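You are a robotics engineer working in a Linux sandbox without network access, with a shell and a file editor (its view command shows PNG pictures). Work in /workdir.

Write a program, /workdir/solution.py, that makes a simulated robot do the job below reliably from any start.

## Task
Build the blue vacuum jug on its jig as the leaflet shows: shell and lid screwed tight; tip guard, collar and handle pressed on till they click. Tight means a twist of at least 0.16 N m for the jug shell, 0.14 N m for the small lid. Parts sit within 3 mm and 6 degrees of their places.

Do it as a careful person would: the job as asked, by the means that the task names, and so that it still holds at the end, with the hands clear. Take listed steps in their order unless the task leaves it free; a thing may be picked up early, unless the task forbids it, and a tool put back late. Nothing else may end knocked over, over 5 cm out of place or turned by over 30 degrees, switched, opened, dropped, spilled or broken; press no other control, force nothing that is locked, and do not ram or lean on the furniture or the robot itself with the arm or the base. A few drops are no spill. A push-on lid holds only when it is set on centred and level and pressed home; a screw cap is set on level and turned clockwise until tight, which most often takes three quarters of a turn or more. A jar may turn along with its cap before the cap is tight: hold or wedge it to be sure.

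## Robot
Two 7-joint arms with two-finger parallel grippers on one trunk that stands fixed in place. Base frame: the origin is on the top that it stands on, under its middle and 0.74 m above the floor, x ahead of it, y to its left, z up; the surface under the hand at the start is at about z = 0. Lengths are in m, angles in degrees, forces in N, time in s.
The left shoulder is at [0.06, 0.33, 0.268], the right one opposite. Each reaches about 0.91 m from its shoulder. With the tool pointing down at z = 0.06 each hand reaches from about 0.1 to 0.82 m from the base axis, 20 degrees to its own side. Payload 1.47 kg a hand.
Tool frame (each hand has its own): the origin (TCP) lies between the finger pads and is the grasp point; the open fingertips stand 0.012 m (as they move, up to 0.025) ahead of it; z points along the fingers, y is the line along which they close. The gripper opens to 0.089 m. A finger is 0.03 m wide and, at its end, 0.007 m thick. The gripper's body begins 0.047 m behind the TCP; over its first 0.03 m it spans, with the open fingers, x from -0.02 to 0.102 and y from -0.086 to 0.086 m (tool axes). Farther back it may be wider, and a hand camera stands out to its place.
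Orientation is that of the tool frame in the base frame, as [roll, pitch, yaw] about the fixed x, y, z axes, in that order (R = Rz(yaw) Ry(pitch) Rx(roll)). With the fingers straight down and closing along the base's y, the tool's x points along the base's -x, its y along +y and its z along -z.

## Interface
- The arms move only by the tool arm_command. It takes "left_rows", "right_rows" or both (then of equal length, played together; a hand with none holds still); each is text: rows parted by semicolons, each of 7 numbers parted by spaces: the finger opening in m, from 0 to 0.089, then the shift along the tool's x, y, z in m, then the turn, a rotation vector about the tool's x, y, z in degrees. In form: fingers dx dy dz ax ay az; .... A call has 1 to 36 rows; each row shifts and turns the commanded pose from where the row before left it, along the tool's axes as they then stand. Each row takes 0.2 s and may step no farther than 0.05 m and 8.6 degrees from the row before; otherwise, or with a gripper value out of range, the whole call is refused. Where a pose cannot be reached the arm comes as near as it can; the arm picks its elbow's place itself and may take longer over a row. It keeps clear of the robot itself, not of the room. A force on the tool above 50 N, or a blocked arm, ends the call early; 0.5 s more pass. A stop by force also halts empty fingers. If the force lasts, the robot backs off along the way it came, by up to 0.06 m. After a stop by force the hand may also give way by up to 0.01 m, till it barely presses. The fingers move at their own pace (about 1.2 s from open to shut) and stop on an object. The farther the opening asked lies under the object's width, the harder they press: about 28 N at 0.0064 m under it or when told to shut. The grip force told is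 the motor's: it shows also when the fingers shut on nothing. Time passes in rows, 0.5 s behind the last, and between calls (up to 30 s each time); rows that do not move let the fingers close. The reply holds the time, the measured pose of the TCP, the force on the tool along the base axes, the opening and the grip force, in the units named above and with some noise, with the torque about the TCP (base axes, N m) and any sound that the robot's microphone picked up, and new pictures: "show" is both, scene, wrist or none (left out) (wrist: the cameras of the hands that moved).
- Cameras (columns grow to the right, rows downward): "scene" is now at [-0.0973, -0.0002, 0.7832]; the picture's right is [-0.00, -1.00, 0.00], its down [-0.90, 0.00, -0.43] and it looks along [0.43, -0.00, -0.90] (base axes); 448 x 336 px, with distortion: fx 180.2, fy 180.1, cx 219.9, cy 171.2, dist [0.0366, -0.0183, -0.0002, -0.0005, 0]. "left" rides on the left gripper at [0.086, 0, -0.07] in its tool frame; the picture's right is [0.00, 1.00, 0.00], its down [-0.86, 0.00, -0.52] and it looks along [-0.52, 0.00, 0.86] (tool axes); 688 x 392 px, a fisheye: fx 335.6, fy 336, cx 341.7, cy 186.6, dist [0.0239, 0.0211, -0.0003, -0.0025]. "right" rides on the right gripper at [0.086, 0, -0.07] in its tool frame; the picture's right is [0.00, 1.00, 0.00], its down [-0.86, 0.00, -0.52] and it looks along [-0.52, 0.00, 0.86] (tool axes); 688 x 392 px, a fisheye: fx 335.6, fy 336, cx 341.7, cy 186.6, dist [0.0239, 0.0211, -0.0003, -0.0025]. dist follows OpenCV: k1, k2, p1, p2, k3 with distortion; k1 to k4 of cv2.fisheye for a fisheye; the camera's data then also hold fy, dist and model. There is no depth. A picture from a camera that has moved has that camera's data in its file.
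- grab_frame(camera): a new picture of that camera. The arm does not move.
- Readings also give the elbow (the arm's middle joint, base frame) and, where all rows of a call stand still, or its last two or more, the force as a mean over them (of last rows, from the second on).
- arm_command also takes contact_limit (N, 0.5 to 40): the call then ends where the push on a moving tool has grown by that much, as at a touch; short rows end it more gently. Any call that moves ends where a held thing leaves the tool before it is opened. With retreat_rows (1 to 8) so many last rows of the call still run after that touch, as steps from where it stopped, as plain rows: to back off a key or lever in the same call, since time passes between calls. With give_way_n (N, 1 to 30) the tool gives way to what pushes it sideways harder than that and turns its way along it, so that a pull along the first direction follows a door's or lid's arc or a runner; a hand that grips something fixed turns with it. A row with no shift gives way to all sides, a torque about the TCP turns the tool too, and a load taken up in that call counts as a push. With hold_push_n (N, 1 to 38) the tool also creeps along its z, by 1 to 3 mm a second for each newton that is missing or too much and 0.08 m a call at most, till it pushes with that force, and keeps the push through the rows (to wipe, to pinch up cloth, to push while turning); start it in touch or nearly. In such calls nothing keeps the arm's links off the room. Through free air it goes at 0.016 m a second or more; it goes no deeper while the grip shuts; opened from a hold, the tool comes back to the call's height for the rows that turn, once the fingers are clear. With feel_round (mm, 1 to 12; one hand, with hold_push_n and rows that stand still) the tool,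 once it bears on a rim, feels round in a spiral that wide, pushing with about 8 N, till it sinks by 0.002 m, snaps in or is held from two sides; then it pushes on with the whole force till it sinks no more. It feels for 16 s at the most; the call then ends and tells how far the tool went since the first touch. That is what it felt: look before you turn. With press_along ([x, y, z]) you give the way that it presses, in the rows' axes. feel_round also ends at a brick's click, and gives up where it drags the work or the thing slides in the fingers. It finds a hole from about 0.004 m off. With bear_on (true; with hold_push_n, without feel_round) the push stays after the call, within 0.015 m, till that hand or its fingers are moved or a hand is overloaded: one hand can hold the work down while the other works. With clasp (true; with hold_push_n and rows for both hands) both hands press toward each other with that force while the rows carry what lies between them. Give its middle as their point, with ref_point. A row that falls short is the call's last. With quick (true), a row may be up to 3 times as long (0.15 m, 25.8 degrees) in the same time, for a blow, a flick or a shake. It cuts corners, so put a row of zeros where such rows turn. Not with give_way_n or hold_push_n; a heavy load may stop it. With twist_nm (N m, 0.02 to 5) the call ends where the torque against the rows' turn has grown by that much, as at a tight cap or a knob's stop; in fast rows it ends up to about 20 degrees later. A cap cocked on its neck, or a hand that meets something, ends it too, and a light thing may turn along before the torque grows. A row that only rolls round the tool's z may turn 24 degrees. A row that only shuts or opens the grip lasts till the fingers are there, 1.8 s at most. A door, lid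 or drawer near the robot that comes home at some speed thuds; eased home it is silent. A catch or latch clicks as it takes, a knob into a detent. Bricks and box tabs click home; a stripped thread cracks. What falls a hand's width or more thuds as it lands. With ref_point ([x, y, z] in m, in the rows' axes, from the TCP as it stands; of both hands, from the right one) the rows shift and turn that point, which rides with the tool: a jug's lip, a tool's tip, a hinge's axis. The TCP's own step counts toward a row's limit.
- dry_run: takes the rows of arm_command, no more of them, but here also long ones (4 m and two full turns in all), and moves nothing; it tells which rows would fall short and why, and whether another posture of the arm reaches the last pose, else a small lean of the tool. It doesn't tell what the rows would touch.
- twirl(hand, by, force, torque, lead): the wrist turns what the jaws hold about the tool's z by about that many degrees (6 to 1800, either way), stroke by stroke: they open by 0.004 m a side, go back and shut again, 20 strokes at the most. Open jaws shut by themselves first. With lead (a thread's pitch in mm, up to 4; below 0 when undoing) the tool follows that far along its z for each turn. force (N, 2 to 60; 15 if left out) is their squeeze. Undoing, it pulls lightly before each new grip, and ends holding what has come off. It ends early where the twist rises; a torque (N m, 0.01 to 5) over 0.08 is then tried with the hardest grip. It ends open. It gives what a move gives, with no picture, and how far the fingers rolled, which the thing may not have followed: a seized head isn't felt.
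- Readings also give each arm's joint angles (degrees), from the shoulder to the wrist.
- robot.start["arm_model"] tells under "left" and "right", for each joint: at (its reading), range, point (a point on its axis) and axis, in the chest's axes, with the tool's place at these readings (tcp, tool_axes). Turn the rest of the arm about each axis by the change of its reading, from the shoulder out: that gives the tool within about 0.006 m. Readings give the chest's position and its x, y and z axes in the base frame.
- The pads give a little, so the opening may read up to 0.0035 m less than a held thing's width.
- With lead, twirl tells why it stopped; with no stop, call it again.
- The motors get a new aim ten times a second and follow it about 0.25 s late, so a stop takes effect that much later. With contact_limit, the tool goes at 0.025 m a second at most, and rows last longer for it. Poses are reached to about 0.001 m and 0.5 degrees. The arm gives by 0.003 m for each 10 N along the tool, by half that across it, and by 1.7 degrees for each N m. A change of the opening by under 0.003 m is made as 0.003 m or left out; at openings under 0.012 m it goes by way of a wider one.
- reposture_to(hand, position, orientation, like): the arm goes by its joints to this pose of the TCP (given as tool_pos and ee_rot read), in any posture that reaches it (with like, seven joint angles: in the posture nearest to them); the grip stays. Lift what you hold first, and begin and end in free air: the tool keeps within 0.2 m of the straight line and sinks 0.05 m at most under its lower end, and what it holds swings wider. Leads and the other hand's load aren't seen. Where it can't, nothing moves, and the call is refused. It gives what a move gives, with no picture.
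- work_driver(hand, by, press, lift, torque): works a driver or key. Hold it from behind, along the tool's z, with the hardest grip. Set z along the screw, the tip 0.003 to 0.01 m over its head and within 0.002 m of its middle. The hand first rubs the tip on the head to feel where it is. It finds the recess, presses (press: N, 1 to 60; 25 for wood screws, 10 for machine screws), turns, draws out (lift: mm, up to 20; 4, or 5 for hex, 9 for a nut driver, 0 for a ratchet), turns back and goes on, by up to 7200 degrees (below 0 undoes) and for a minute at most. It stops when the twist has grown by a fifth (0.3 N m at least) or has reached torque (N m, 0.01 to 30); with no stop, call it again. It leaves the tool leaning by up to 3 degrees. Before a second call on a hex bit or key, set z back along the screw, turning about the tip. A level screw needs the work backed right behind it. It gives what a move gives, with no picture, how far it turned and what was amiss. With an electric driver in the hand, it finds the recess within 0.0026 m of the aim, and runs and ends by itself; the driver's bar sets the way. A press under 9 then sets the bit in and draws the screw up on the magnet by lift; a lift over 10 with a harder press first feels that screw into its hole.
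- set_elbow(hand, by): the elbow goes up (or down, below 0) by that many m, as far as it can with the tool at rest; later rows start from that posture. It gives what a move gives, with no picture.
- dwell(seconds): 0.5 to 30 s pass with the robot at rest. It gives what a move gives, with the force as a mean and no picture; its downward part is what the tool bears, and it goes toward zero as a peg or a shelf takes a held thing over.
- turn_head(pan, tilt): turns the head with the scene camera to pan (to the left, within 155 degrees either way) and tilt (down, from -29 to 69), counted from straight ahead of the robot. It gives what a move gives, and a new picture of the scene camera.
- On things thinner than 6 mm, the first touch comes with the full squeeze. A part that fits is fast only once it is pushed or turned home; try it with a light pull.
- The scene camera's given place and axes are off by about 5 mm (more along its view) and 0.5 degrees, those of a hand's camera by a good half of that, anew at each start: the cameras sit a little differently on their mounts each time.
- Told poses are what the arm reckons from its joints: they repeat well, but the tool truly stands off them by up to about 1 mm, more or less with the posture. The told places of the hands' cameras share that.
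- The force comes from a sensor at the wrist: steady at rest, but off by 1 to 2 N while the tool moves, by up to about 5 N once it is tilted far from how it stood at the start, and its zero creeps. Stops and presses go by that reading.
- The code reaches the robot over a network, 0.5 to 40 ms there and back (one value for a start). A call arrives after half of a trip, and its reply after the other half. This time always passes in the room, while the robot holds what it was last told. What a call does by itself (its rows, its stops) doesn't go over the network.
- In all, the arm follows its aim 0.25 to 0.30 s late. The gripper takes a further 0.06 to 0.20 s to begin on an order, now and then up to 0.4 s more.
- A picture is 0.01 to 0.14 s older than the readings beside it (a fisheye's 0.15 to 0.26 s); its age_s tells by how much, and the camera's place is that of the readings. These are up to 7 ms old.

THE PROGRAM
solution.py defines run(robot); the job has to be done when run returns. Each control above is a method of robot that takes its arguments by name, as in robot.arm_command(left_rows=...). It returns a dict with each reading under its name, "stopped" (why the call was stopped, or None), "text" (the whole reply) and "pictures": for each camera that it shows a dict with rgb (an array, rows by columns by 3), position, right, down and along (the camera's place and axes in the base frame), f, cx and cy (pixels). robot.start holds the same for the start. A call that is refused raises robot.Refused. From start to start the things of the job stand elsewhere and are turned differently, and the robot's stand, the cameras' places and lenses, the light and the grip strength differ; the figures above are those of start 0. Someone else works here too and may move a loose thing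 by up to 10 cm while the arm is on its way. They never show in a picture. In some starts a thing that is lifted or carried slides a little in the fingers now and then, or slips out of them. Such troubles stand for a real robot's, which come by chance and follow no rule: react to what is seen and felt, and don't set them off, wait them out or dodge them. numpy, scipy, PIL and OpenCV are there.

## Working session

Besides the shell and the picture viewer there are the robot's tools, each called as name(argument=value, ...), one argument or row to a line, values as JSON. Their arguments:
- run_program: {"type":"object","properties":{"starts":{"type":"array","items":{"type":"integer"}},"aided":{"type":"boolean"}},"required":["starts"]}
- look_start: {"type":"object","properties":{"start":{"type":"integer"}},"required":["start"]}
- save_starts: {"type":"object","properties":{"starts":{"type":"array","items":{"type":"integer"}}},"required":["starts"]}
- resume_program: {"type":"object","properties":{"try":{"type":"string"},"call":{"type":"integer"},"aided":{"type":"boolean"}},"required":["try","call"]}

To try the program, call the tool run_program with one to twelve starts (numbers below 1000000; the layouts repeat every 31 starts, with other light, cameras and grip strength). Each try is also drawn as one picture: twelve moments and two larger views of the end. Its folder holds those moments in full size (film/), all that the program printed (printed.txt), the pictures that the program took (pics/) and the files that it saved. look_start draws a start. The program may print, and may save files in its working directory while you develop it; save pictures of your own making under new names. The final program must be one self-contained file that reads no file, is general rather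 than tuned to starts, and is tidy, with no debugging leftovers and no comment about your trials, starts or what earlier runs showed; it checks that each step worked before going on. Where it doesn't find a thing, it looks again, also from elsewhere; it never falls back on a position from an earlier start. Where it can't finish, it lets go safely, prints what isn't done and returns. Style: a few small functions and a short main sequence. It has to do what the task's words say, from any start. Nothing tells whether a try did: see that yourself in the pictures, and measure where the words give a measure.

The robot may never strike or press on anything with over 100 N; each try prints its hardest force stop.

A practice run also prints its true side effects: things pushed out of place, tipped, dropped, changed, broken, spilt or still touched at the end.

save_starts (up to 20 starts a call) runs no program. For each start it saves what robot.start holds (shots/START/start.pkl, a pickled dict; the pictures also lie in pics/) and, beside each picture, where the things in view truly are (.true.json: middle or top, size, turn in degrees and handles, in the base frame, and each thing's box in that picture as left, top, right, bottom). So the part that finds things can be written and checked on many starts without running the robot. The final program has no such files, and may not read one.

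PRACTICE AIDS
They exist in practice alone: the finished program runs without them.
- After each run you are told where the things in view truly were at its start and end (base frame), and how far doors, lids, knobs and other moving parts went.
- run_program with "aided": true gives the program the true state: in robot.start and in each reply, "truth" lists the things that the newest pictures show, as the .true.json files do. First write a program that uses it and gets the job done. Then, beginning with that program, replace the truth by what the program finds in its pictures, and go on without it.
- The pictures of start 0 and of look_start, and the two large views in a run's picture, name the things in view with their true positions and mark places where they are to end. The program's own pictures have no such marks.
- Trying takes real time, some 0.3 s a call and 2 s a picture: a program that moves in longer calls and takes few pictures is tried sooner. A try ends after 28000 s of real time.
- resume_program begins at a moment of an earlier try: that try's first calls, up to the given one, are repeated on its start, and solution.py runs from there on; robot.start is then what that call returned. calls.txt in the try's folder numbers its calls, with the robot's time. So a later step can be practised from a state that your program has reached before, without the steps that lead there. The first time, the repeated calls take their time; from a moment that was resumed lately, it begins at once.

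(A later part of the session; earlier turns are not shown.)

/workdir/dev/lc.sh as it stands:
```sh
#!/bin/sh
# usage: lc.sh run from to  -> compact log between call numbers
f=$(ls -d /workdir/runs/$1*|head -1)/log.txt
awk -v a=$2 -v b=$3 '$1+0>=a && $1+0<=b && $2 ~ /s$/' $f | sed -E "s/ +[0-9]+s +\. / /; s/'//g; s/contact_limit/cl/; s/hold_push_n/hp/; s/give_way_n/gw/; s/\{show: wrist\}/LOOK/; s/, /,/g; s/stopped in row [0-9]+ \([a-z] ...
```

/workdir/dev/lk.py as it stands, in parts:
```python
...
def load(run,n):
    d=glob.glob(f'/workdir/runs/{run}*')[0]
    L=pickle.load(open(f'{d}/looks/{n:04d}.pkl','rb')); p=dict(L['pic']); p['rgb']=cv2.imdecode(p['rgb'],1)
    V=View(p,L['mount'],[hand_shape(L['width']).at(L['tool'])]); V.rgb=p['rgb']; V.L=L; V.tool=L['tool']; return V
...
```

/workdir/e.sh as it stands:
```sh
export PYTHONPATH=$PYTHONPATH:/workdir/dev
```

run_program(
  starts=[344,345,346,347,348,349,350,351,352,353,354,355],
  aided=true,
)

```text
start 344: the program ran to its end; ended at 1051 s after 652 calls; force stops 0; side effects: none; picture: runs/084_start344/film.png
truly, at the start (base frame, m): small base cap middle [0.08, 0.223, 0.01], turned -84.0 degrees; rubber cushion middle [0.197, 0.48, 0.006], turned -112.0 degrees; glass liner middle [0.167, 0.405, 0.068], turned 179.0 degrees; neck gasket middle [0.282, 0.255, 0.006], turned 69.0 degrees; trim ring middle [0.137, 0.004, 0.002], turned 45.0 degrees; short strainer middle [0.288, -0.186, 0.021], turned -115.0 degrees; tip guard middle [0.383, 0.201, 0.006], turned 60.0 degrees; jug shell middle [0.342, 0.116, 0.045], turned 12.0 degrees; spout collar middle [0.266, -0.031, 0.018], turned 14.0 degrees; jug handle middle [0.365, -0.151, 0.064], turned 90.0 degrees; small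 lid middle [0.379, -0.291, 0.016], turned 162.0 degrees; leaflet middle [0.534, 0.132, 0.133], turned -90.0 degrees
truly, at the end (base frame, m): small base cap middle [0.23, 0.11, 0.022], turned -35.0 degrees; trim ring middle [0.23, 0.11, 0.146], turned 134.0 degrees; short strainer middle [0.229, 0.109, 0.15], turned -87.0 degrees; jug shell middle [0.23, 0.11, 0.092], turned -97.0 degrees; spout collar middle [0.23, 0.111, 0.167], turned -90.0 degrees; jug handle middle [0.23, 0.168, 0.132], turned -90.0 degrees; small lid middle [0.23, 0.117, 0.188], turned -92.0 degrees; leaflet middle [0.534, 0.132, 0.133], turned -90.0 degrees
moving the cushion to a free place
moving the shell to a free place
moving the base cap to a free place
gasket: it is not seen in its place
the jug is built

start 345: the program ran to its end; ended at 1076 s after 700 calls; force stops 1, the hardest at 50 N; side effects: none; picture: runs/084_start345/film.png
truly, at the start (base frame, m): small base cap middle [0.131, 0.078, 0.01], turned 16.0 degrees; rubber cushion middle [0.587, 0.367, 0.006], turned -42.0 degrees; glass liner middle [0.281, 0.297, 0.068], turned -161.0 degrees; neck gasket middle [0.33, 0.384, 0.006], turned -86.0 degrees; trim ring middle [0.346, -0.421, 0.002], turned -159.0 degrees; short strainer middle [0.351, -0.102, 0.021], turned 91.0 degrees; tip guard middle [0.162, 0.239, 0.006], turned 0.0 degrees; jug shell middle [0.363, 0.152, 0.068], turned -79.0 degrees; spout collar middle [0.384, 0.001, 0.018], turned 55.0 degrees; jug handle middle [0.415, -0.251, 0.064], turned 90.0 degrees; small lid middle [0.26, -0.114, 0.016], turned -123.0 degrees; leaflet middle [0.551, 0.098, 0.133], turned -91.0 degrees
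truly, at the end (base frame, m): small base cap middle [0.28, 0.01, 0.022], turned -35.0 degrees; trim ring middle [0.28, 0.01, 0.146], turned -80.0 degrees; jug shell middle [0.28, 0.01, 0.092], turned 123.0 degrees; spout collar middle [0.28, 0.011, 0.167], turned -96.0 degrees; jug handle middle [0.286, 0.067, 0.132], turned -95.0 degrees; small lid middle [0.281, 0.017, 0.188], turned -95.0 degrees; leaflet middle [0.551, 0.098, 0.133], turned -91.0 degrees
moving the tip guard to a free place
moving the cushion to a free place
cushion: the left hand did not get there (stopped (left hand): the held thing left the tool; the commanded pose is now the measured one)
base cap: the left hand did not get there (stopped (left hand): the held thing left the tool; the commanded pose is now the measured one)
lid: it is not where it was
the jug is built

start 346: the program ran to its end; ended at 993 s after 667 calls; force stops 1, the hardest at 50 N; side effects: none; picture: runs/084_start346/film.png
truly, at the start (base frame, m): small base cap middle [0.271, 0.355, 0.01], turned 90.0 degrees; rubber cushion middle [0.179, 0.428, 0.006], turned 152.0 degrees; glass liner middle [0.333, 0.591, 0.068], turned -101.0 degrees; neck gasket middle [0.106, 0.45, 0.006], turned -148.0 degrees; trim ring middle [0.318, -0.178, 0.002], turned 105.0 degrees; short strainer middle [0.15, -0.013, 0.021], turned 127.0 degrees; tip guard middle [0.265, 0.471, 0.006], turned 167.0 degrees; jug shell middle [0.405, 0.274, 0.043], turned 68.0 degrees; spout collar middle [0.411, 0.069, 0.018], turned 97.0 degrees; jug handle middle [0.415, -0.051, 0.064], turned 90.0 degrees; small lid middle [0.324, -0.057, 0.016], turned -3.0 degrees; leaflet middle [0.584, 0.21, 0.133],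 turned -90.0 degrees
truly, at the end (base frame, m): small base cap middle [0.28, 0.21, 0.022], turned 87.0 degrees; trim ring middle [0.28, 0.21, 0.146], turned 134.0 degrees; jug shell middle [0.28, 0.21, 0.092], turned 123.0 degrees; spout collar middle [0.28, 0.211, 0.167], turned -90.0 degrees; jug handle middle [0.28, 0.268, 0.132], turned -90.0 degrees; small lid middle [0.28, 0.217, 0.188], turned -90.0 degrees; leaflet middle [0.584, 0.21, 0.133], turned -90.0 degrees
moving the cushion to a free place
moving the gasket to a free place
moving the shell to a free place
moving the base cap to a free place
the jug is built

start 347: the program ran to its end; ended at 1135 s after 714 calls; force stops 1, the hardest at 50 N; side effects: none; picture: runs/084_start347/film.png
truly, at the start (base frame, m): small base cap middle [0.357, 0.224, 0.01], turned 176.0 degrees; rubber cushion middle [0.122, 0.202, 0.006], turned -57.0 degrees; glass liner middle [0.216, 0.276, 0.068], turned -113.0 degrees; neck gasket middle [0.178, 0.408, 0.006], turned -147.0 degrees; trim ring middle [0.095, -0.074, 0.002], turned -51.0 degrees; short strainer middle [0.101, 0.064, 0.021], turned 77.0 degrees; tip guard middle [0.395, 0.09, 0.006], turned -21.0 degrees; jug shell middle [0.468, 0.409, 0.043], turned 111.0 degrees; spout collar middle [0.254, -0.131, 0.018], turned -135.0 degrees; jug handle middle [0.365, -0.201, 0.064], turned 90.0 degrees; small lid middle [0.138, -0.183, 0.016], turned -53.0 degrees; leaflet middle [0.534, 0.06, 0.133], turned -90.0 degrees
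truly, at the end (base frame, m): small base cap middle [0.23, 0.06, 0.022], turned -154.0 degrees; trim ring middle [0.23, 0.06, 0.146], turned 10.0 degrees; jug shell middle [0.23, 0.06, 0.092], turned 115.0 degrees; spout collar middle [0.23, 0.061, 0.167], turned -89.0 degrees; jug handle middle [0.229, 0.118, 0.132], turned -89.0 degrees; small lid middle [0.23, 0.067, 0.188], turned -90.0 degrees
moving the cushion to a free place
moving the shell to a free place
gasket: the fingers met something beside it
gasket: the fingers met something beside it
gasket: the left hand did not get there (stopped in row 1 (left hand): the force on the tool passed its limit at 50 N (the readings are from after the stop); the commanded pose is now the measured one)
shell: it is not where it was
the jug is built

start 348: the program ran to its end; ended at 1361 s after 841 calls; force stops 1, the hardest at 50 N; side effects: none; picture: runs/084_start348/film.png
truly, at the start (base frame, m): small base cap middle [0.404, 0.291, 0.01], turned -161.0 degrees; rubber cushion middle [0.159, 0.312, 0.006], turned -138.0 degrees; glass liner middle [0.473, 0.459, 0.068], turned -152.0 degrees; neck gasket middle [0.181, 0.435, 0.006], turned 108.0 degrees; trim ring middle [0.503, -0.206, 0.002], turned 125.0 degrees; short strainer middle [0.169, -0.111, 0.021], turned 168.0 degrees; tip guard middle [0.297, 0.434, 0.006], turned 91.0 degrees; jug shell middle [0.411, 0.127, 0.043], turned 37.0 degrees; spout collar middle [0.342, -0.039, 0.018], turned 5.0 degrees; jug handle middle [0.415, -0.151, 0.064], turned 90.0 degrees; small lid middle [0.257, -0.297, 0.016], turned -172.0 degrees; leaflet middle [0.584, 0.11, 0.133], turned -90.0 degrees
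truly, at the end (base frame, m): small base cap middle [0.28, 0.11, 0.022], turned -154.0 degrees; trim ring middle [0.28, 0.111, 0.146], turned 155.0 degrees; jug shell middle [0.28, 0.11, 0.092], turned 154.0 degrees; spout collar middle [0.28, 0.111, 0.167], turned -89.0 degrees; jug handle middle [0.279, 0.168, 0.132], turned -89.0 degrees; small lid middle [0.28, 0.117, 0.188], turned -89.0 degrees; leaflet middle [0.584, 0.11, 0.133], turned -90.0 degrees
moving the cushion to a free place
moving the shell to a free place
moving the lid to a free place
lid: the fingers stand at 52.0 mm, not at 59.0
strainer: the left hand did not get there (stopped (left hand): the held thing left the tool; the commanded pose is now the measured one)
moving the strainer to a free place
the jug is built

start 349: the program ran to its end; ended at 1067 s after 738 calls; force stops 0; side effects: none; picture: runs/084_start349/film.png
truly, at the start (base frame, m): small base cap middle [0.369, -0.106, 0.01], turned 72.0 degrees; rubber cushion middle [0.162, 0.303, 0.006], turned -57.0 degrees; glass liner middle [0.485, 0.311, 0.068], turned -117.0 degrees; neck gasket middle [0.402, 0.184, 0.006], turned -55.0 degrees; trim ring middle [0.245, -0.168, 0.002], turned -58.0 degrees; short strainer middle [0.189, -0.011, 0.021], turned 99.0 degrees; tip guard middle [0.323, 0.163, 0.006], turned -1.0 degrees; jug shell middle [0.204, 0.224, 0.043], turned 94.0 degrees; spout collar middle [0.273, -0.297, 0.018], turned -71.0 degrees; jug handle middle [0.415, -0.251, 0.064], turned 90.0 degrees; small lid middle [0.496, -0.39, 0.016], turned 126.0 degrees; leaflet middle [0.566, 0.015, 0.133], turned -89.0 degrees
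truly, at the end (base frame, m): small base cap middle [0.28, 0.01, 0.022], turned 25.0 degrees; glass liner middle [0.279, 0.01, 0.094], turned 175.0 degrees; neck gasket middle [0.279, 0.01, 0.159], turned -71.0 degrees; trim ring middle [0.28, 0.01, 0.146], turned -61.0 degrees; short strainer middle [0.28, 0.011, 0.15], turned 7.0 degrees; jug shell middle [0.28, 0.01, 0.092], turned -22.0 degrees; spout collar middle [0.28, 0.011, 0.167], turned -89.0 degrees; jug handle middle [0.279, 0.068, 0.132], turned -89.0 degrees; small lid middle [0.28, 0.017, 0.188], turned -91.0 degrees
moving the shell to a free place
moving the cushion to a free place
moving the collar to a free place
tip guard: the fingers stand at 7.5 mm, not at 14.8
the jug is built

start 350: the program ran to its end; ended at 1013 s after 640 calls; force stops 0; side effects: none; picture: runs/084_start350/film.png
truly, at the start (base frame, m): small base cap middle [0.102, 0.198, 0.01], turned 130.0 degrees; rubber cushion middle [0.223, 0.258, 0.006], turned -60.0 degrees; glass liner middle [0.569, 0.309, 0.068], turned 79.0 degrees; neck gasket middle [0.219, 0.163, 0.006], turned -162.0 degrees; trim ring middle [0.427, -0.102, 0.002], turned -85.0 degrees; short strainer middle [0.154, -0.038, 0.021], turned -137.0 degrees; tip guard middle [0.169, 0.023, 0.006], turned -11.0 degrees; jug shell middle [0.354, 0.103, 0.043], turned -143.0 degrees; spout collar middle [0.21, -0.403, 0.018], turned 124.0 degrees; jug handle middle [0.415, -0.251, 0.064], turned 90.0 degrees; small lid middle [0.193, -0.187, 0.016], turned 77.0 degrees; leaflet middle [0.585, -0.013, 0.133], turned -90.0 degrees
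truly, at the end (base frame, m): small base cap middle [0.28, 0.01, 0.022], turned 145.0 degrees; trim ring middle [0.28, 0.01, 0.146], turned -56.0 degrees; jug shell middle [0.28, 0.01, 0.092], turned -33.0 degrees; spout collar middle [0.28, 0.011, 0.167], turned -92.0 degrees; jug handle middle [0.282, 0.068, 0.132], turned -92.0 degrees; small lid middle [0.28, 0.017, 0.188], turned -92.0 degrees
moving the shell to a free place
moving the collar to a free place
moving the base cap to a free place
collar: it is not where it was
the jug is built

start 351: the program ran to its end; ended at 948 s after 617 calls; force stops 0; side effects: none; picture: runs/084_start351/film.png
truly, at the start (base frame, m): small base cap middle [0.238, 0.295, 0.01], turned 16.0 degrees; rubber cushion middle [0.393, 0.15, 0.006], turned 26.0 degrees; glass liner middle [0.371, 0.257, 0.068], turned -63.0 degrees; neck gasket middle [0.5, 0.351, 0.006], turned -120.0 degrees; trim ring middle [0.321, -0.223, 0.002], turned 0.0 degrees; short strainer middle [0.067, -0.079, 0.021], turned -146.0 degrees; tip guard middle [0.379, 0.051, 0.006], turned -2.0 degrees; jug shell middle [0.244, 0.475, 0.043], turned 68.0 degrees; spout collar middle [0.375, -0.051, 0.018], turned -170.0 degrees; jug handle middle [0.415, -0.201, 0.064], turned 90.0 degrees; small lid middle [0.256, -0.118, 0.016], turned 135.0 degrees; leaflet middle [0.58, 0.055, 0.133], turned -91.0 degrees
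truly, at the end (base frame, m): small base cap middle [0.28, 0.06, 0.022], turned 25.0 degrees; trim ring middle [0.281, 0.06, 0.146], turned -1.0 degrees; jug shell middle [0.28, 0.06, 0.092], turned 151.0 degrees; spout collar middle [0.28, 0.061, 0.167], turned -91.0 degrees; jug handle middle [0.282, 0.118, 0.132], turned -91.0 degrees; small lid middle [0.28, 0.067, 0.188], turned -90.0 degrees
moving the shell to a free place
moving the strainer to a free place
collar: the fingers stand at 50.4 mm, not at 58.0
the jug is built

start 352: the program ran to its end; ended at 933 s after 599 calls; force stops 0; side effects: none; picture: runs/084_start352/film.png
truly, at the start (base frame, m): small base cap middle [0.073, 0.159, 0.01], turned 158.0 degrees; rubber cushion middle [0.235, 0.263, 0.006], turned 147.0 degrees; glass liner middle [0.245, 0.494, 0.068], turned -90.0 degrees; neck gasket middle [0.276, 0.163, 0.006], turned -11.0 degrees; trim ring middle [0.323, -0.208, 0.002], turned -167.0 degrees; short strainer middle [0.417, -0.112, 0.021], turned -41.0 degrees; tip guard middle [0.135, -0.05, 0.006], turned 96.0 degrees; jug shell middle [0.419, 0.103, 0.043], turned 5.0 degrees; spout collar middle [0.224, -0.32, 0.018], turned -86.0 degrees; jug handle middle [0.415, -0.251, 0.064], turned 90.0 degrees; small lid middle [0.407, -0.384, 0.016], turned -35.0 degrees; leaflet middle [0.581, -0.052, 0.133], turned -88.0 degrees
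truly, at the end (base frame, m): small base cap middle [0.28, 0.01, 0.022], turned 146.0 degrees; glass liner middle [0.28, 0.009, 0.094], turned 175.0 degrees; neck gasket middle [0.28, 0.009, 0.159], turned -46.0 degrees; trim ring middle [0.28, 0.01, 0.146], turned -165.0 degrees; short strainer middle [0.281, 0.01, 0.15], turned -9.0 degrees; jug shell middle [0.28, 0.01, 0.092], turned -161.0 degrees; spout collar middle [0.28, 0.011, 0.167], turned -89.0 degrees; jug handle middle [0.279, 0.068, 0.132], turned -89.0 degrees; small lid middle [0.28, 0.017, 0.188], turned -92.0 degrees
moving the shell to a free place
base cap: there is no way to it
moving the base cap to a free place
moving the collar to a free place
the jug is built

start 353: the program ran to its end; ended at 1075 s after 678 calls; force stops 0; side effects: none; picture: runs/084_start353/film.png
truly, at the start (base frame, m): small base cap middle [0.104, 0.165, 0.01], turned -27.0 degrees; rubber cushion middle [0.294, 0.458, 0.006], turned -148.0 degrees; glass liner middle [0.416, 0.199, 0.068], turned -130.0 degrees; neck gasket middle [0.196, 0.376, 0.006], turned -170.0 degrees; trim ring middle [0.284, 0.0, 0.002], turned -47.0 degrees; short strainer middle [0.252, -0.15, 0.021], turned 88.0 degrees; tip guard middle [0.235, 0.541, 0.006], turned -62.0 degrees; jug shell middle [0.418, 0.339, 0.043], turned -31.0 degrees; spout collar middle [0.388, 0.056, 0.018], turned 176.0 degrees; jug handle middle [0.415, -0.101, 0.064], turned 90.0 degrees; small lid middle [0.408, -0.199, 0.016], turned -133.0 degrees; leaflet middle [0.584, 0.16, 0.133], turned -90.0 degrees
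truly, at the end (base frame, m): small base cap middle [0.28, 0.16, 0.022], turned -35.0 degrees; trim ring middle [0.28, 0.16, 0.146], turned -48.0 degrees; short strainer middle [0.28, 0.161, 0.15], turned 117.0 degrees; jug shell middle [0.28, 0.16, 0.092], turned 61.0 degrees; spout collar middle [0.28, 0.161, 0.167], turned -92.0 degrees; jug handle middle [0.282, 0.218, 0.132], turned -92.0 degrees; small lid middle [0.28, 0.167, 0.188], turned -92.0 degrees; leaflet middle [0.584, 0.16, 0.133], turned -90.0 degrees
moving the liner to a free place
liner: it is not where it was
moving the liner to a free place
moving the shell to a free place
base cap: there is no way to it
base cap: there is no way to it
moving the base cap to a free place
the tip guard is fast, though the picture does not show it quite in its place
the jug is built

start 354: the program ran to its end; ended at 1103 s after 705 calls; force stops 0; side effects: none; picture: runs/084_start354/film.png
truly, at the start (base frame, m): small base cap middle [0.219, 0.377, 0.01], turned -154.0 degrees; rubber cushion middle [0.374, -0.073, 0.006], turned 129.0 degrees; glass liner middle [0.405, 0.28, 0.072], turned -90.0 degrees; neck gasket middle [0.345, 0.382, 0.006], turned 75.0 degrees; trim ring middle [0.128, 0.052, 0.002], turned 159.0 degrees; short strainer middle [0.416, -0.374, 0.021], turned 96.0 degrees; tip guard middle [0.485, 0.292, 0.006], turned -15.0 degrees; jug shell middle [0.396, 0.129, 0.043], turned -13.0 degrees; spout collar middle [0.287, -0.137, 0.018], turned 1.0 degrees; jug handle middle [0.415, -0.251, 0.064], turned 90.0 degrees; small lid middle [0.229, -0.301, 0.016], turned 43.0 degrees; leaflet middle [0.584, 0.01, 0.133], turned -90.0 degrees
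truly, at the end (base frame, m): small base cap middle [0.28, 0.01, 0.022], turned 145.0 degrees; glass liner middle [0.281, 0.01, 0.094], turned -153.0 degrees; neck gasket middle [0.281, 0.01, 0.159], turned 12.0 degrees; trim ring middle [0.28, 0.01, 0.146], turned -142.0 degrees; short strainer middle [0.28, 0.009, 0.15], turned 155.0 degrees; jug shell middle [0.28, 0.01, 0.092], turned -141.0 degrees; spout collar middle [0.28, 0.011, 0.167], turned -92.0 degrees; jug handle middle [0.282, 0.068, 0.132], turned -92.0 degrees; small lid middle [0.28, 0.017, 0.188], turned -91.0 degrees
moving the shell to a free place
moving the base cap to a free place
base cap: the fingers stand at 72.9 mm, not at 79.6
moving the base cap to a free place
moving the lid to a free place
the jug is built

start 355: the program ran to its end; ended at 1283 s after 803 calls; force stops 0; side effects: none; picture: runs/084_start355/film.png
truly, at the start (base frame, m): small base cap middle [0.325, 0.287, 0.01], turned -95.0 degrees; rubber cushion middle [0.165, 0.473, 0.006], turned 32.0 degrees; glass liner middle [0.414, 0.488, 0.068], turned -117.0 degrees; neck gasket middle [0.291, 0.561, 0.006], turned 89.0 degrees; trim ring middle [0.347, -0.375, 0.002], turned 138.0 degrees; short strainer middle [0.168, 0.203, 0.021], turned -24.0 degrees; tip guard middle [0.442, 0.233, 0.006], turned -170.0 degrees; jug shell middle [0.418, 0.104, 0.043], turned 28.0 degrees; spout collar middle [0.303, -0.059, 0.018], turned -126.0 degrees; jug handle middle [0.415, -0.151, 0.064], turned 90.0 degrees; small lid middle [0.12, -0.205, 0.016], turned 28.0 degrees; leaflet middle [0.584, 0.11, 0.133], turned -90.0 degrees
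truly, at the end (base frame, m): small base cap middle [0.28, 0.11, 0.022], turned -155.0 degrees; trim ring middle [0.281, 0.109, 0.146], turned -161.0 degrees; jug shell middle [0.28, 0.11, 0.092], turned 154.0 degrees; spout collar middle [0.28, 0.111, 0.167], turned -91.0 degrees; jug handle middle [0.281, 0.168, 0.132], turned -91.0 degrees; small lid middle [0.28, 0.117, 0.188], turned -89.0 degrees; leaflet middle [0.584, 0.11, 0.133], turned -90.0 degrees
moving the cushion to a free place
moving the shell to a free place
moving the lid to a free place
lid: the left hand did not get there (stopped (left hand): the held thing left the tool; the commanded pose is now the measured one)
moving the lid to a free place
moving the lid to a free place
lid: it is not where it was
the jug is built
```

```bash
cd /workdir; grep -v '^ *[0-9]* *[0-9]*s    \. ' runs/084_start345/log.txt | cut -c1-220 | tail -75; cat dev/harness.py
```

```text
331  904s === STEP liner
331  906s take liner left lean 20 rest 0 0 cost 0.7 [  6. -27.   0. 144.   2.  82.   5.]
334  912s close_look liner [0.71, 0.84] [281.  297.6  -0.8] t0.3 y-0.0 | err [-0.3  0.3 -0.9] truth t0 y-161.0
339  917s close_look liner [0.32, 0.82] [281.4 297.1   0.1] t0.3 y-0.0 | err [ 0.1 -0.1 -0. ] truth t0 y-161.0
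350  937s refit liner [0.53, 0.79, 0.79] moved [-0.1 -0.4  0.1] [-0.  0. -0.] | err [0.9 0.8 0.1] truth t0 y139.0
350  938s line_up [0.95] [281.1   9.5  26. ] t0.0 y-60.0 shift [ 0.7 -0.7  0. ]
352  942s lower 0.4
356  947s inspect liner True [0.73] [ 0.4 -0.1 -0.3] t0.2 y0.1 | err [ 1.   0.2 -0.4] truth t0 y139.0
358  949s === STEP gasket
358  952s take gasket left lean 20 rest 0 0 cost 0.7 [-14.  -4.   0. 145.  -2.  59.  -3.]
362  958s close_look gasket [0.33, 0.83] [330.5 384.    0. ] t0.0 y0.0 | err [ 0.5  0.  -0.5] truth t0 y-86.0
366  962s close_look gasket [0.55, 0.69] [330.2 383.5   0. ] t0.0 y0.0 | err [ 0.2 -0.5 -0.5] truth t0 y-86.0
376  982s refit gasket [0.39, 0.57, 0.57] moved [0.3 0.2 0. ] [-0. -0. -0.] | err [ 0.6 -0.2 -0.5] truth t1 y-148.0
376  982s line_up [0.77] [280.7   8.8 153.5] t0.0 y-60.0 shift [ 0.3 -1.5  0. ]
378  986s lower -0.6
382  990s inspect gasket True [0.94] [-0.1  0.   0.1] t0.5 y-0.0 | err [ 0.7 -0.2  0.1] truth t0 y-147.0
384  992s === STEP shell
384  994s take shell right lean 0 rest 0 0 cost 0.0 [58. 20.  0. 94.  0. 66. -2.]
388 1000s close_look shell [0.43, 0.84] [362.3 153.1   0. ] t0.0 y0.0 | err [-0.7  1.1  0.2] truth t0 y-79.0
392 1004s close_look shell [0.26, 0.72] [363.6 153.1   0. ] t0.0 y0.0 | err [0.6 1.1 0.2] truth t0 y-79.0
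401 1021s refit shell [0.74, 0.78, 0.77] moved [ 0. -0.  0.] [-0.  0. -0.] | err [0.3 0.6 0.6] truth t0 y-52.0
401 1021s line_up [0.95] [280.4  10.1  24. ] t0.0 y30.0 shift [ 0.  -0.2  0. ]
405 1034s refit shell [0.71, 0.7, 0.61] moved [ 0. -0.  0.] [ 0. -0. -0.] | err [-0.4  0.7 -0.3] truth t0 y-52.0
405 1034s line_up [1.0] [280.3  10.4  24. ] t0.0 y30.0 shift [-0.   0.3  0. ]
407 1039s lower 0.7
446 1213s inspect shell True [0.63] [1.6 2.2 2. ] t0.4 y-0.0 | err [0.5 2.7 2.2] truth t0 y127.0
448 1216s === STEP trim ring
448 1217s take trim ring right lean 0 rest 0 0 cost 0.0 [-18. -17.   0. 162.   0.  35.   2.]
452 1223s close_look trim ring [0.41, 0.85] [ 346.5 -420.9    0. ] t0.0 y0.0 | err [0.5 0.1 0.1] truth t0 y-159.0
456 1228s close_look trim ring [0.62, 0.71] [ 346.6 -421.2    0. ] t0.0 y0.0 | err [ 0.6 -0.2  0.1] truth t0 y-159.0
466 1247s refit trim ring [0.43, 0.71, 0.7] moved [-0.   0.5  0.4] [-0.  0. -0.] | err [ 0.7  0.4 -0.5] truth t0 y-75.0
466 1247s line_up [1.0] [280.5  10.3 144. ] t0.0 y90.0 shift [0.2 0.  0. ]
468 1249s lower -0.6
470 1268s lower -0.3
474 1274s inspect trim ring True [0.79] [-1.1  0.5 -2.1] t2.3 y0.0 | err [-0.1 -0.9 -1.9] truth t0 y-75.0
476 1277s === STEP collar
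476 1278s take collar left lean 0 rest 0 0 cost 0.0 [ 45.   9.   0. 129.  -0.  42.  80.]
480 1285s close_look collar [0.34, 0.65] [385.3   1.7   0. ] t0.0 y56.1 | err [1.3 0.7 0. ] truth t0 y55.0
484 1291s close_look collar [0.49, 0.59] [385.    1.3   0. ] t0.0 y56.1 | err [1.  0.3 0. ] truth t0 y55.0
495 1314s refit collar [0.34, 0.79, 0.81] moved [-0.  -0.6 -0.5] [ 0. -0. -0.] | err [1.1 0.7 0.8] truth t0 y-91.0
495 1314s line_up [0.99] [281.    9.9 149. ] t0.0 y-90.0 shift [ 0.7 -0.3  0. ]
497 1323s lower 1.1
507 1349s inspect collar True [0.71] [ 0.2 -0.2 -0.1] t1.2 y-0.1 | err [ 0.7 -0.9 -0.1] truth t0 y-91.0
509 1351s === STEP handle
509 1352s take handle right lean 0 rest 0 0 cost 0.0 [ 14. -17.   0. 141.   0.  56. 104.]
513 1359s close_look handle [0.02, 0.89] [ 415.3 -251.5    0. ] t0.0 y90.5 | err [ 0.3 -0.5  0.5] truth t0 y90.0
517 1363s close_look handle [0.84, 0.85] [ 415.4 -251.5    0. ] t0.0 y90.5 | err [ 0.4 -0.5  0.5] truth t0 y90.0
528 1386s refit handle [0.42, 0.4, 0.44] moved [ 0.  0. -0.] [ 0.  0. -0.] | err [-1.   0.5 -0.1] truth t1 y-90.0
528 1386s line_up [0.97] [280.5  68.1  68. ] t0.0 y-90.1 shift [0.2 0.7 0. ]
530 1393s lower 0.4
547 1436s inspect handle True [0.78] [ 0.9  1.1 -0.1] t1.1 y-0.7 | err [0.2 0.4 0.4] truth t0 y-91.0
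549 1439s === STEP strainer
549 1440s take strainer left lean 0 rest 0 0 cost 0.0 [ 56.  17.   0. 114.  -0.  49.  -4.]
553 1446s close_look strainer [0.22, 0.88] [ 351.6 -102.4    0. ] t0.0 y0.0 | err [ 0.6 -0.4  0. ] truth t0 y91.0
557 1451s close_look strainer [0.28, 0.8] [ 352.1 -101.4    0. ] t0.0 y0.0 | err [1.1 0.6 0. ] truth t0 y91.0
566 1467s refit strainer [0.71, 0.89, 0.88] moved [0.3 0.1 0.2] [0. 0. 0.] | err [ 0.5  0.  -0.4] truth t0 y91.0
566 1467s line_up [0.94] [280.7   9.8 129. ] t0.0 y0.0 shift [ 0.4 -0.4  0. ]
568 1475s lower 0.8
572 1481s inspect strainer True [1.0] [ 0.2 -1.   0.2] t0.9 y0.0 | err [ 0.6 -0.1  0.2] truth t0 y95.0
574 1484s === STEP lid
574 1485s take lid left lean 0 rest 0 0 cost 0.0 [ 66.  14.   0. 122.  -0.  44. -15.]
579 1494s close_look lid [0.03, 0.07] [ 257.6 -119.9    0. ] t0.0 y-121.5 | err [-79.4  10.1  -0.4] truth t0 y-122.0
579 1494s PRINT lid: it is not where it was
599 1526s scan lid at [ 0.26 -0.12  0.02] h0.16 [0.52, 0.52, 0.0, 0.0] [ 334.1 -135.3    0.8] t1.5 y-122.6 | err [-3.2 -5.2  0.4] truth t0 y-122.0
614 1559s scan lid at [ 0.33 -0.14  0.  ] h0.015 [0.56, 0.56, 0.56, 0.56] [ 333.6 -135.2   -0.3] t0.2 y-122.3 | err [-3.4 -5.2 -0.7] truth t0 y-122.0
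616 1566s recover lid [ 333.6 -135.2    0. ] t0.0 y-122.3
616 1566s take lid right lean 0 rest 0 0 cost 0.0 [ 35. -13.   0. 154.   0.  38.  -2.]
620 1571s close_look lid [0.74, 0.81] [ 333.9 -135.3    0. ] t0.0 y-122.6 | err [-3.1 -5.3 -0.3] truth t0 y-122.0
624 1576s close_look lid [0.61, 0.67] [ 333.5 -135.3    0. ] t0.0 y-122.6 | err [-3.5 -5.3 -0.3] truth t0 y-122.0
633 1591s refit lid [0.51, 0.84, 0.86] moved [-0.   0.4  0.1] [-0.  0. -0.] | err [ 0.6 -6.1 -0. ] truth t0 y-90.0
633 1591s line_up [0.93] [280.8  10.4 172.3] t0.0 y-90.0 shift [0.4 0.2 0. ]
635 1598s lower 0.0
669 1749s inspect lid True [0.79] [ 0.1 -0.3 -0.5] t0.3 y-4.7 | err [-0.5 -6.8 -0.5] truth t0 y-95.0
671 1752s PRINT the jug is built
671 1752s END
"""dev wrapper: logs calls, keeps pictures and states"""
import sys,os,pickle,time,traceback,functools
sys.path.insert(0,'/workdir/dev')
import jug
from jug import *
np.set_printoptions(precision=4,suppress=True,linewidth=200)
HAND=['left']; T0=time.time(); N=[0]; PICS=[]; TRUTH={}
NM={CAP:'small base cap',GUARD:'tip guard',CUSHION:'rubber cushion',LINER:'glass liner',GASKET:'neck gasket',SHELL:'jug shell',RING:'trim ring',COLLAR:'spout collar',STRAINER:'short strainer',LID:'small lid',HANDLE:'jug handle'}
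ALL={t.name:t for t in [*SEARCH_ORDER,HANDLE]}
def log(*a): print(f'{N[0]:3d} {time.time()-T0:4.0f}s',*a,file=open('log.txt','a'))
TROUBLES=[]; LIMIT=[8]
def _print(*a):
    log('PRINT',*a); print(*a)
    if 'moving' not in a[0] and 'giving' not in a[0] and ':' in a[0]: TROUBLES.append(a[0])
    if 'not found' in a[0] or TROUBLES.count(a[0])>=3 or len(TROUBLES)>LIMIT[0]: raise SystemError('dev abort')
jug.print=_print
def fmt(p): return 'None' if p is None else f'{(p.p*1000).round(1)} t{p.tilt:.1f} y{p.yaw:.1f}'
def vs(th,p):
    t=TRUTH.get(NM.get(th))
    if t is None or p is None: return ''
    c=np.array(t['centre']); m=th.middle(p)
    if th is HANDLE: m=p.apply([0,0,0.0645])
    return f"| err {((m-c)*1000).round(1)} truth t{t['tilt']} y{t['yaw']}"
_call=Cell.call
def call(s,name,**kw):
    try: r=_call(s,name,**kw)
    except s.robot.Refused as e: log('   REFUSED',name,kw.get('position'),np.round(kw.get('like',0)),e); raise
    N[0]+=1
    h=HAND[0]=kw.get('hand') or ('left' if 'left_rows' in kw else 'right' if 'right_rows' in kw else HAND[0])
    extra=[l for l in r['text'].split('\n') if not l.startswith(('t:','left','right','chest','head','stops so'))]
    rows=kw.get(h+'_rows','')
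    log('   .',name[:3],h[0],rows.count(';')+1,{k:v for k,v in kw.items() if not k.endswith('rows') and k not in('like','position','orientation','hand')} or '',r.get('t'),r.get(h+'_tool_pos'),r.get(h+'_ee_rot'),'q7',r[h+'_joint angles'][6],'F',r.get(h+'_force'),'M',r.get(h+'_moment'),'w',r.get(h+'_grip_width'),r.get(h+'_gripper_force'),extra or '')
    if r.get('pictures'):
        TRUTH.clear(); TRUTH.update({t['name']:t for t in r.get('truth') or []})
        p=dict(r['pictures'][h]); p['rgb']=cv2.imencode('.png',p['rgb'])[1]; a=s.arms[h=='right']
        os.makedirs('looks',exist_ok=True)
        pickle.dump(dict(pic=p,truth=dict(TRUTH),side=h,width=a.width,tool=a.pose,mount=a.mount,where={k.name:v for k,v in s.where.items()},load=a.load and (a.load.part.name,a.load.pose,a.load.sighting),built=[t.name for t in s.built],by=next(f.name for f in traceback.extract_stack()[::-1] if f.name not in('call','follow','wait','look'))),open(f'looks/{N[0]:04d}.pkl','wb'))
    return r
Cell.call=call
SHARES=[]
_ag=View.agreement
def ag(s,*a,**k):
    r=_ag(s,*a,**k); SHARES.append(round(float(r),2)); return r
View.agreement=ag
def wrap_(owner,name,after):
    f=getattr(owner,name)
    @functools.wraps(f)
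    def g(*a,**k):
        SHARES.clear(); t=time.time()
        try: r=f(*a,**k)
        except Trouble as e: log(name,'TROUBLE',e,SHARES[-4:]); raise
        log(name,after(r,*a,**k)); return r
    setattr(owner,name,g)
wrap_(jug,'find',lambda r,th,v,h=():f'{th.name} n={len(v)} {fmt(r)} {[(round(float(d[0]),2),round(float(d[1]),2)) for d in jug.DEBUG]}' if hasattr(jug,'DEBUG') else f'{th.name} n={len(v)} {fmt(r)}')
wrap_(jug,'calibrate',lambda r,v,j:f'n={len(v)} {fmt(r[0])} jig {fmt(r[1])} {SHARES[-4:]}')
wrap_(jug,'close_look',lambda r,c,a,p,*x:f'{p.name} {SHARES} {fmt(c.where.get(p))} {vs(p,c.where.get(p))}')
_rl=jug.refit_load
def rl(arm,view):
    b=arm.load.pose; SHARES.clear()
    try: return _rl(arm,view)
    finally:
        pt=arm.load.part; log('refit',pt.name,SHARES,'moved',((pt.middle(arm.load.pose)-pt.middle(b))*1000).round(1),Rotation.from_matrix(arm.load.pose.R@b.R.T).as_rotvec(degrees=True).round(1),vs(pt,arm.load_pose))
jug.refit_load=rl
wrap_(jug,'line_up',lambda r,c,a,s,seat:f'{SHARES[-1:]} {fmt(r)} shift {((r.p-seat.p)*1000).round(1)}')
wrap_(jug,'watch_handle',lambda r,c,a:f'{SHARES} {fmt(a.load_pose)} {vs(HANDLE,a.load_pose)}')
wrap_(jug,'lower',lambda r,a,*x,**k:f'{r*1000:.1f}')
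_fit=jug.fit_all; LAST=[None]
def fit(*a,**k): LAST[0]=_fit(*a,**k); return LAST[0]
jug.fit_all=fit
RATED=[]
_rt=jug.rating
def rt(*a): r=_rt(*a); RATED.append(round(float(r),2)); return r
jug.rating=rt
def scanned(r,c,th,m,h,hints):
    x=sorted(RATED)[::-1][:4]; RATED.clear(); return f'{th.name} at {m.round(2)} h{h[0]} {x} {fmt(r[1])} {vs(th,r[1])}'
wrap_(Cell,'scan',scanned)
wrap_(Cell,'recover',lambda r,c,th,*a:f'{th.name} {fmt(c.where[th])}')
wrap_(jug,'inspect',lambda r,c,a,s,seat:f'{s.part.name} {r} {SHARES} {fmt(seat.inverse()@LAST[0])} {vs(s.part,LAST[0])}')
wrap_(jug,'restage',lambda r,c,s:f'{s.part.name} {r} {fmt(c.where.get(s.part))}')
_take=jug.take
def take(c,ch):
    a,l,q=ch[0]; log('take',l.part.name,a.side,'lean',round(180-l.pose.tilt),'rest',round(l.rest.tilt),round(l.rest.p[2]*1000),'cost',round(l.cost,1),q.round()); return _take(c,ch)
jug.take=take
def state(c): return dict(where={k.name:v for k,v in c.where.items()},built=[t.name for t in c.built],mounts=[a.mount for a in c.arms],n=N[0],model=c.robot.start['arm_model'],chest=c.robot.start['chest position'])
_install=jug.install
def install(c,step):
    log('=== STEP',step.part.name); pickle.dump(state(c),open(f'state_{N[0]}.pkl','wb'))
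    return _install(c,step)
jug.install=install
class RB:
    def __init__(s,robot,S): s._r=robot; s.start={**robot.start,'arm_model':S['model'],'chest position':S['chest']}
    def __getattr__(s,n): return getattr(s._r,n)
def resume(robot,path,lost={}):
    S=pickle.load(open(path,'rb')); N[0]=S['n']
    def ready(c):
        c.where={ALL[k]:v for k,v in S['where'].items()}; c.built=[ALL[k] for k in S['built']]; c.missing=set()
        for a,m in zip(c.arms,S['mounts']): a.mount=m; a.opening=a.width
        for k,p in lost.items(): c.where[ALL[k]]=Pose(p); c.lose(ALL[k])
    Cell.get_ready=ready; inst=jug.install
    jug.install=lambda c,s: None if s.part in c.built else inst(c,s)
    go(RB(robot,S))
def go(robot):
    try: jug.run(robot)
    except Exception as e: log(traceback.format_exc()); print('EXC',repr(e)[:200])
    log('END')
```

```bash
cd /workdir; . ./e.sh; cat > dev/t50.py <<'E'
import sys,glob,pickle
sys.path.insert(0,'/workdir/dev')
import jug
for run in sys.argv[1:]:
    print(run)
    last=None
    for f in sorted(glob.glob(f'/workdir/runs/{run}/looks/*.pkl')):
        d=pickle.load(open(f,'rb')); t=d['truth']
        if 'liner' not in d['built'] or 'gasket' not in d['built']: continue
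        s=[(k.split()[-1],t[k]['yaw']) for k in('small base cap','jug shell','spout collar','jug handle','small lid') if k in t and abs(t[k]['centre'][0]-d['where']['jig'].p[0])<.02 and abs(t[k]['centre'][1]-d['where']['jig'].p[1])<.07]
        if s and s!=last: print(' ',f[-8:-4],d['by'],s)
        last=s or last
E
python dev/t50.py 084_start345; sh dev/lc.sh 084_start345 425 446 200; sh dev/lc.sh 084_start345 652 668 200
```

```text
084_start345
  0388 close_look [('cap', -30.0)]
  0401 line_up [('cap', -30.0), ('shell', -52.0)]
  0446 inspect [('cap', -35.0), ('shell', 127.0)]
  0474 inspect [('cap', -35.0), ('shell', 128.0)]
  0495 line_up [('cap', -35.0), ('shell', 128.0), ('collar', -91.0)]
  0528 line_up [('cap', -35.0), ('shell', 128.0), ('collar', -91.0), ('handle', -90.0)]
  0547 inspect [('cap', -35.0), ('shell', 128.0), ('collar', -91.0), ('handle', -91.0)]
  0633 line_up [('cap', -35.0), ('shell', 128.0), ('collar', -91.0), ('handle', -91.0), ('lid', -90.0)]
  0669 inspect [('cap', -35.0), ('shell', 123.0), ('collar', -96.0), ('handle', -95.0), ('lid', -95.0)]
425 arm r 2 702.5 [0.2799,0.0085,0.1703] [180.0,0.0,-53.2] q107.0 F [-0.5,1.2,-0.5] M [-0.17,-0.07,-0.01] w 0.0595 0.2 
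426 arm r 2 703.5 [0.2798,0.0084,0.1946] [180.0,0.0,-53.2] q106.5 F [-0.5,1.0,-0.8] M [-0.15,-0.06,0.0] w 0.0595 0.0 
427 arm r 12 706.4 [0.2803,0.0085,0.1946] [-179.8,-0.1,127.0] q-71.5 F [-0.6,1.5,-0.8] M [-0.21,-0.08,0.0] w 0.0595 0.0 
428 arm r 2 707.4 [0.2802,0.0098,0.1704] [-179.8,-0.1,126.7] q-70.9 F [-0.3,1.0,-0.5] M [-0.14,-0.04,-0.02] w 0.0595 0.1 
429 arm r 1 708.2 [0.2803,0.0098,0.1711] [-179.8,-0.1,126.7] q-70.9 F [-0.3,1.2,-0.6] M [-0.16,-0.04,-0.02] w 0.0595 0.0 
430 arm r 2 710.3 [0.2802,0.0098,0.1712] [-179.8,-0.1,126.7] q-70.9 F [-0.5,1.0,-0.4] M [-0.16,-0.07,-0.02] w 0.0505 26.9 
431 arm r 30 {hp: 5,twist_nm: 0.1} 711.8 [0.2804,0.01,0.171] [-179.8,-0.1,109.0] q-53.4 F [-0.4,0.7,-0.1] M [-0.19,-0.09,-0.01] w 0.0505 27.3 [the torque grew by the amount asked
432 arm r 1 {hp: 5} 712.5 [0.2804,0.0103,0.171] [-179.8,0.0,107.2] q-51.6 F [-1.4,-0.8,3.6] M [-0.25,-0.01,0.1] w 0.0505 27.7 
433 arm r 1 {hp: 5} 713.3 [0.2803,0.0106,0.1712] [-179.7,0.0,105.3] q-49.7 F [-1.7,-1.6,5.8] M [-0.27,0.02,0.14] w 0.0505 26.8 
434 arm r 1 {hp: 5} 714.0 [0.2803,0.0107,0.1712] [-179.7,0.1,103.2] q-47.6 F [-1.0,-0.7,3.7] M [-0.25,0.01,0.12] w 0.0505 27.1 
435 arm r 1 {hp: 5} 714.8 [0.2804,0.0105,0.1712] [-179.7,0.1,101.4] q-45.8 F [-1.6,-1.7,5.6] M [-0.26,0.03,0.17] w 0.0505 27.0 
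436 arm r 1 {hp: 5} 715.6 [0.2804,0.0107,0.1712] [-179.7,0.1,99.2] q-43.6 F [-1.8,-1.8,5.7] M [-0.27,-0.01,0.2] w 0.0505 27.1 
437 arm r 1 {hp: 5} 716.4 [0.2802,0.0104,0.1711] [-179.8,-0.3,97.3] q-42.0 F [-1.2,-1.1,3.6] M [-0.24,-0.05,0.22] w 0.0505 27.0 
438 arm r 1 {hp: 5} 717.1 [0.2802,0.0106,0.1711] [-179.8,-0.2,95.5] q-40.1 F [-1.5,-1.8,5.8] M [-0.29,-0.01,0.23] w 0.0505 27.2 
439 arm r 1 {hp: 5} 717.9 [0.2802,0.0104,0.1711] [-179.8,-0.2,93.5] q-38.2 F [-1.2,-0.5,5.2] M [-0.24,0.01,0.26] w 0.0505 27.5 
440 arm r 1 {hp: 5} 718.7 [0.2802,0.0106,0.1711] [-179.8,-0.2,91.5] q-36.1 F [-1.6,-2.1,5.7] M [-0.25,0.0,0.28] w 0.0505 27.4 
441 arm r 1 {hp: 5} 719.4 [0.2802,0.0105,0.1711] [-179.8,-0.2,89.5] q-34.2 F [-0.9,-1.1,3.9] M [-0.25,0.0,0.3] w 0.0505 27.1 
442 arm r 8 {hp: 1,gw: 1} 721.6 [0.2801,0.0099,0.1708] [-179.8,0.0,90.1] q-34.7 F [-0.1,1.7,0.0] M [-0.18,-0.05,0.08] w 0.0505 27.3 
443 arm r 2 723.0 [0.2801,0.0097,0.1706] [-179.9,0.0,90.1] q-34.7 F [-0.3,1.1,-0.7] M [-0.15,-0.05,-0.01] w 0.0595 0.0 
444 arm r 3 724.2 [0.2796,0.0095,0.1822] [-179.9,0.0,90.1] q-34.9 F [-0.4,1.2,-0.7] M [-0.17,-0.06,-0.01] w 0.0595 0.1 
445 arm r 3 725.4 [0.2802,0.0097,0.2279] [-179.9,-0.1,90.1] q-35.3 F [-0.4,0.9,-0.8] M [-0.12,-0.06,0.0] w 0.0595 0.1 
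446 arm r 1 LOOK 726.1 [0.2801,0.0097,0.2275] [-179.8,0.0,90.1] q-35.3 F [-0.4,0.9,-1.0] M [-0.12,-0.06,0.0] w 0.0595 0.2 
446 1213s inspect shell True [0.63] [1.6 2.2 2. ] t0.4 y-0.0 | err [0.5 2.7 2.2] truth t0 y127.0
652 arm r 1 {hp: 5} 1055.7 [0.2806,0.0108,0.2105] [-179.7,0.3,85.9] q-30.4 F [-1.3,-0.9,4.1] M [-0.15,0.01,0.14] w 0.0592 27.6 
653 arm r 1 {hp: 5} 1056.4 [0.2806,0.0109,0.2105] [-179.7,0.3,83.8] q-28.3 F [-1.6,-1.0,4.1] M [-0.14,-0.06,0.18] w 0.0592 27.0 
654 arm r 1 {hp: 5} 1057.2 [0.2807,0.011,0.2105] [-179.7,0.4,81.9] q-26.5 F [-1.8,-1.3,5.9] M [-0.2,-0.03,0.2] w 0.0592 27.2 
655 arm r 1 {hp: 5} 1058.0 [0.2806,0.0108,0.2105] [-179.7,0.3,79.9] q-24.5 F [-1.1,0.2,3.6] M [-0.09,-0.05,0.2] w 0.0592 26.5 
656 arm r 1 {hp: 5} 1058.7 [0.2806,0.0109,0.2105] [-179.7,0.3,77.9] q-22.6 F [-1.8,-1.5,6.3] M [-0.2,-0.03,0.22] w 0.0592 27.3 
657 arm r 1 {hp: 5} 1059.5 [0.2806,0.011,0.2105] [-179.7,0.3,75.8] q-20.5 F [-1.1,-1.2,4.1] M [-0.11,-0.01,0.24] w 0.0592 27.3 
658 arm r 1 {hp: 5} 1060.3 [0.2806,0.011,0.2105] [-179.8,0.3,74.0] q-18.8 F [-1.2,-0.2,5.5] M [-0.17,0.0,0.26] w 0.0592 26.8 
659 arm r 1 {hp: 5} 1061.0 [0.2806,0.011,0.2105] [-179.8,0.3,72.2] q-17.0 F [-1.0,-1.3,4.1] M [-0.12,0.01,0.26] w 0.0592 27.1 
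660 arm r 1 {hp: 5} 1061.8 [0.2807,0.0112,0.2105] [-179.8,0.3,70.1] q-14.9 F [-1.5,-1.9,5.9] M [-0.16,-0.01,0.25] w 0.0592 27.2 
661 arm r 1 {hp: 5} 1062.6 [0.2806,0.0109,0.2104] [-179.8,0.2,67.9] q-12.8 F [-0.7,-0.1,3.5] M [-0.11,0.0,0.29] w 0.0592 27.6 
662 arm r 1 {hp: 5} 1063.3 [0.2806,0.0111,0.2104] [-179.8,0.2,66.2] q-11.1 F [-1.6,-1.8,5.9] M [-0.18,-0.01,0.3] w 0.0592 27.1 
663 arm r 1 {hp: 5} 1064.1 [0.2805,0.0111,0.2104] [-179.8,0.2,64.0] q-8.9 F [-1.2,-1.4,4.0] M [-0.15,-0.02,0.3] w 0.0592 27.7 
664 arm r 1 {hp: 5} 1064.9 [0.2807,0.0111,0.2104] [-179.8,0.2,62.7] q-7.7 F [-0.6,-2.1,5.6] M [-0.2,-0.19,0.66] w 0.0592 27.1 
665 arm r 8 {hp: 1,gw: 1} 1067.0 [0.2803,0.01,0.2102] [-179.8,0.3,64.1] q-9.1 F [-0.9,0.1,2.7] M [-0.09,-0.06,0.16] w 0.0592 27.2 
666 arm r 2 1068.2 [0.2802,0.0101,0.2091] [-179.8,0.3,64.1] q-9.1 F [-0.4,0.7,0.2] M [-0.08,-0.05,0.01] w 0.068 0.1 
667 arm r 3 1069.4 [0.2811,0.0099,0.2211] [-179.8,0.2,64.1] q-9.3 F [-0.3,0.9,0.0] M [-0.11,-0.05,0.01] w 0.068 0.1 
668 arm r 3 1070.7 [0.2809,0.0104,0.2665] [-179.8,0.2,64.1] q-9.5 F [-0.3,0.9,0.0] M [-0.1,-0.03,0.01] w 0.068 0.1 
```

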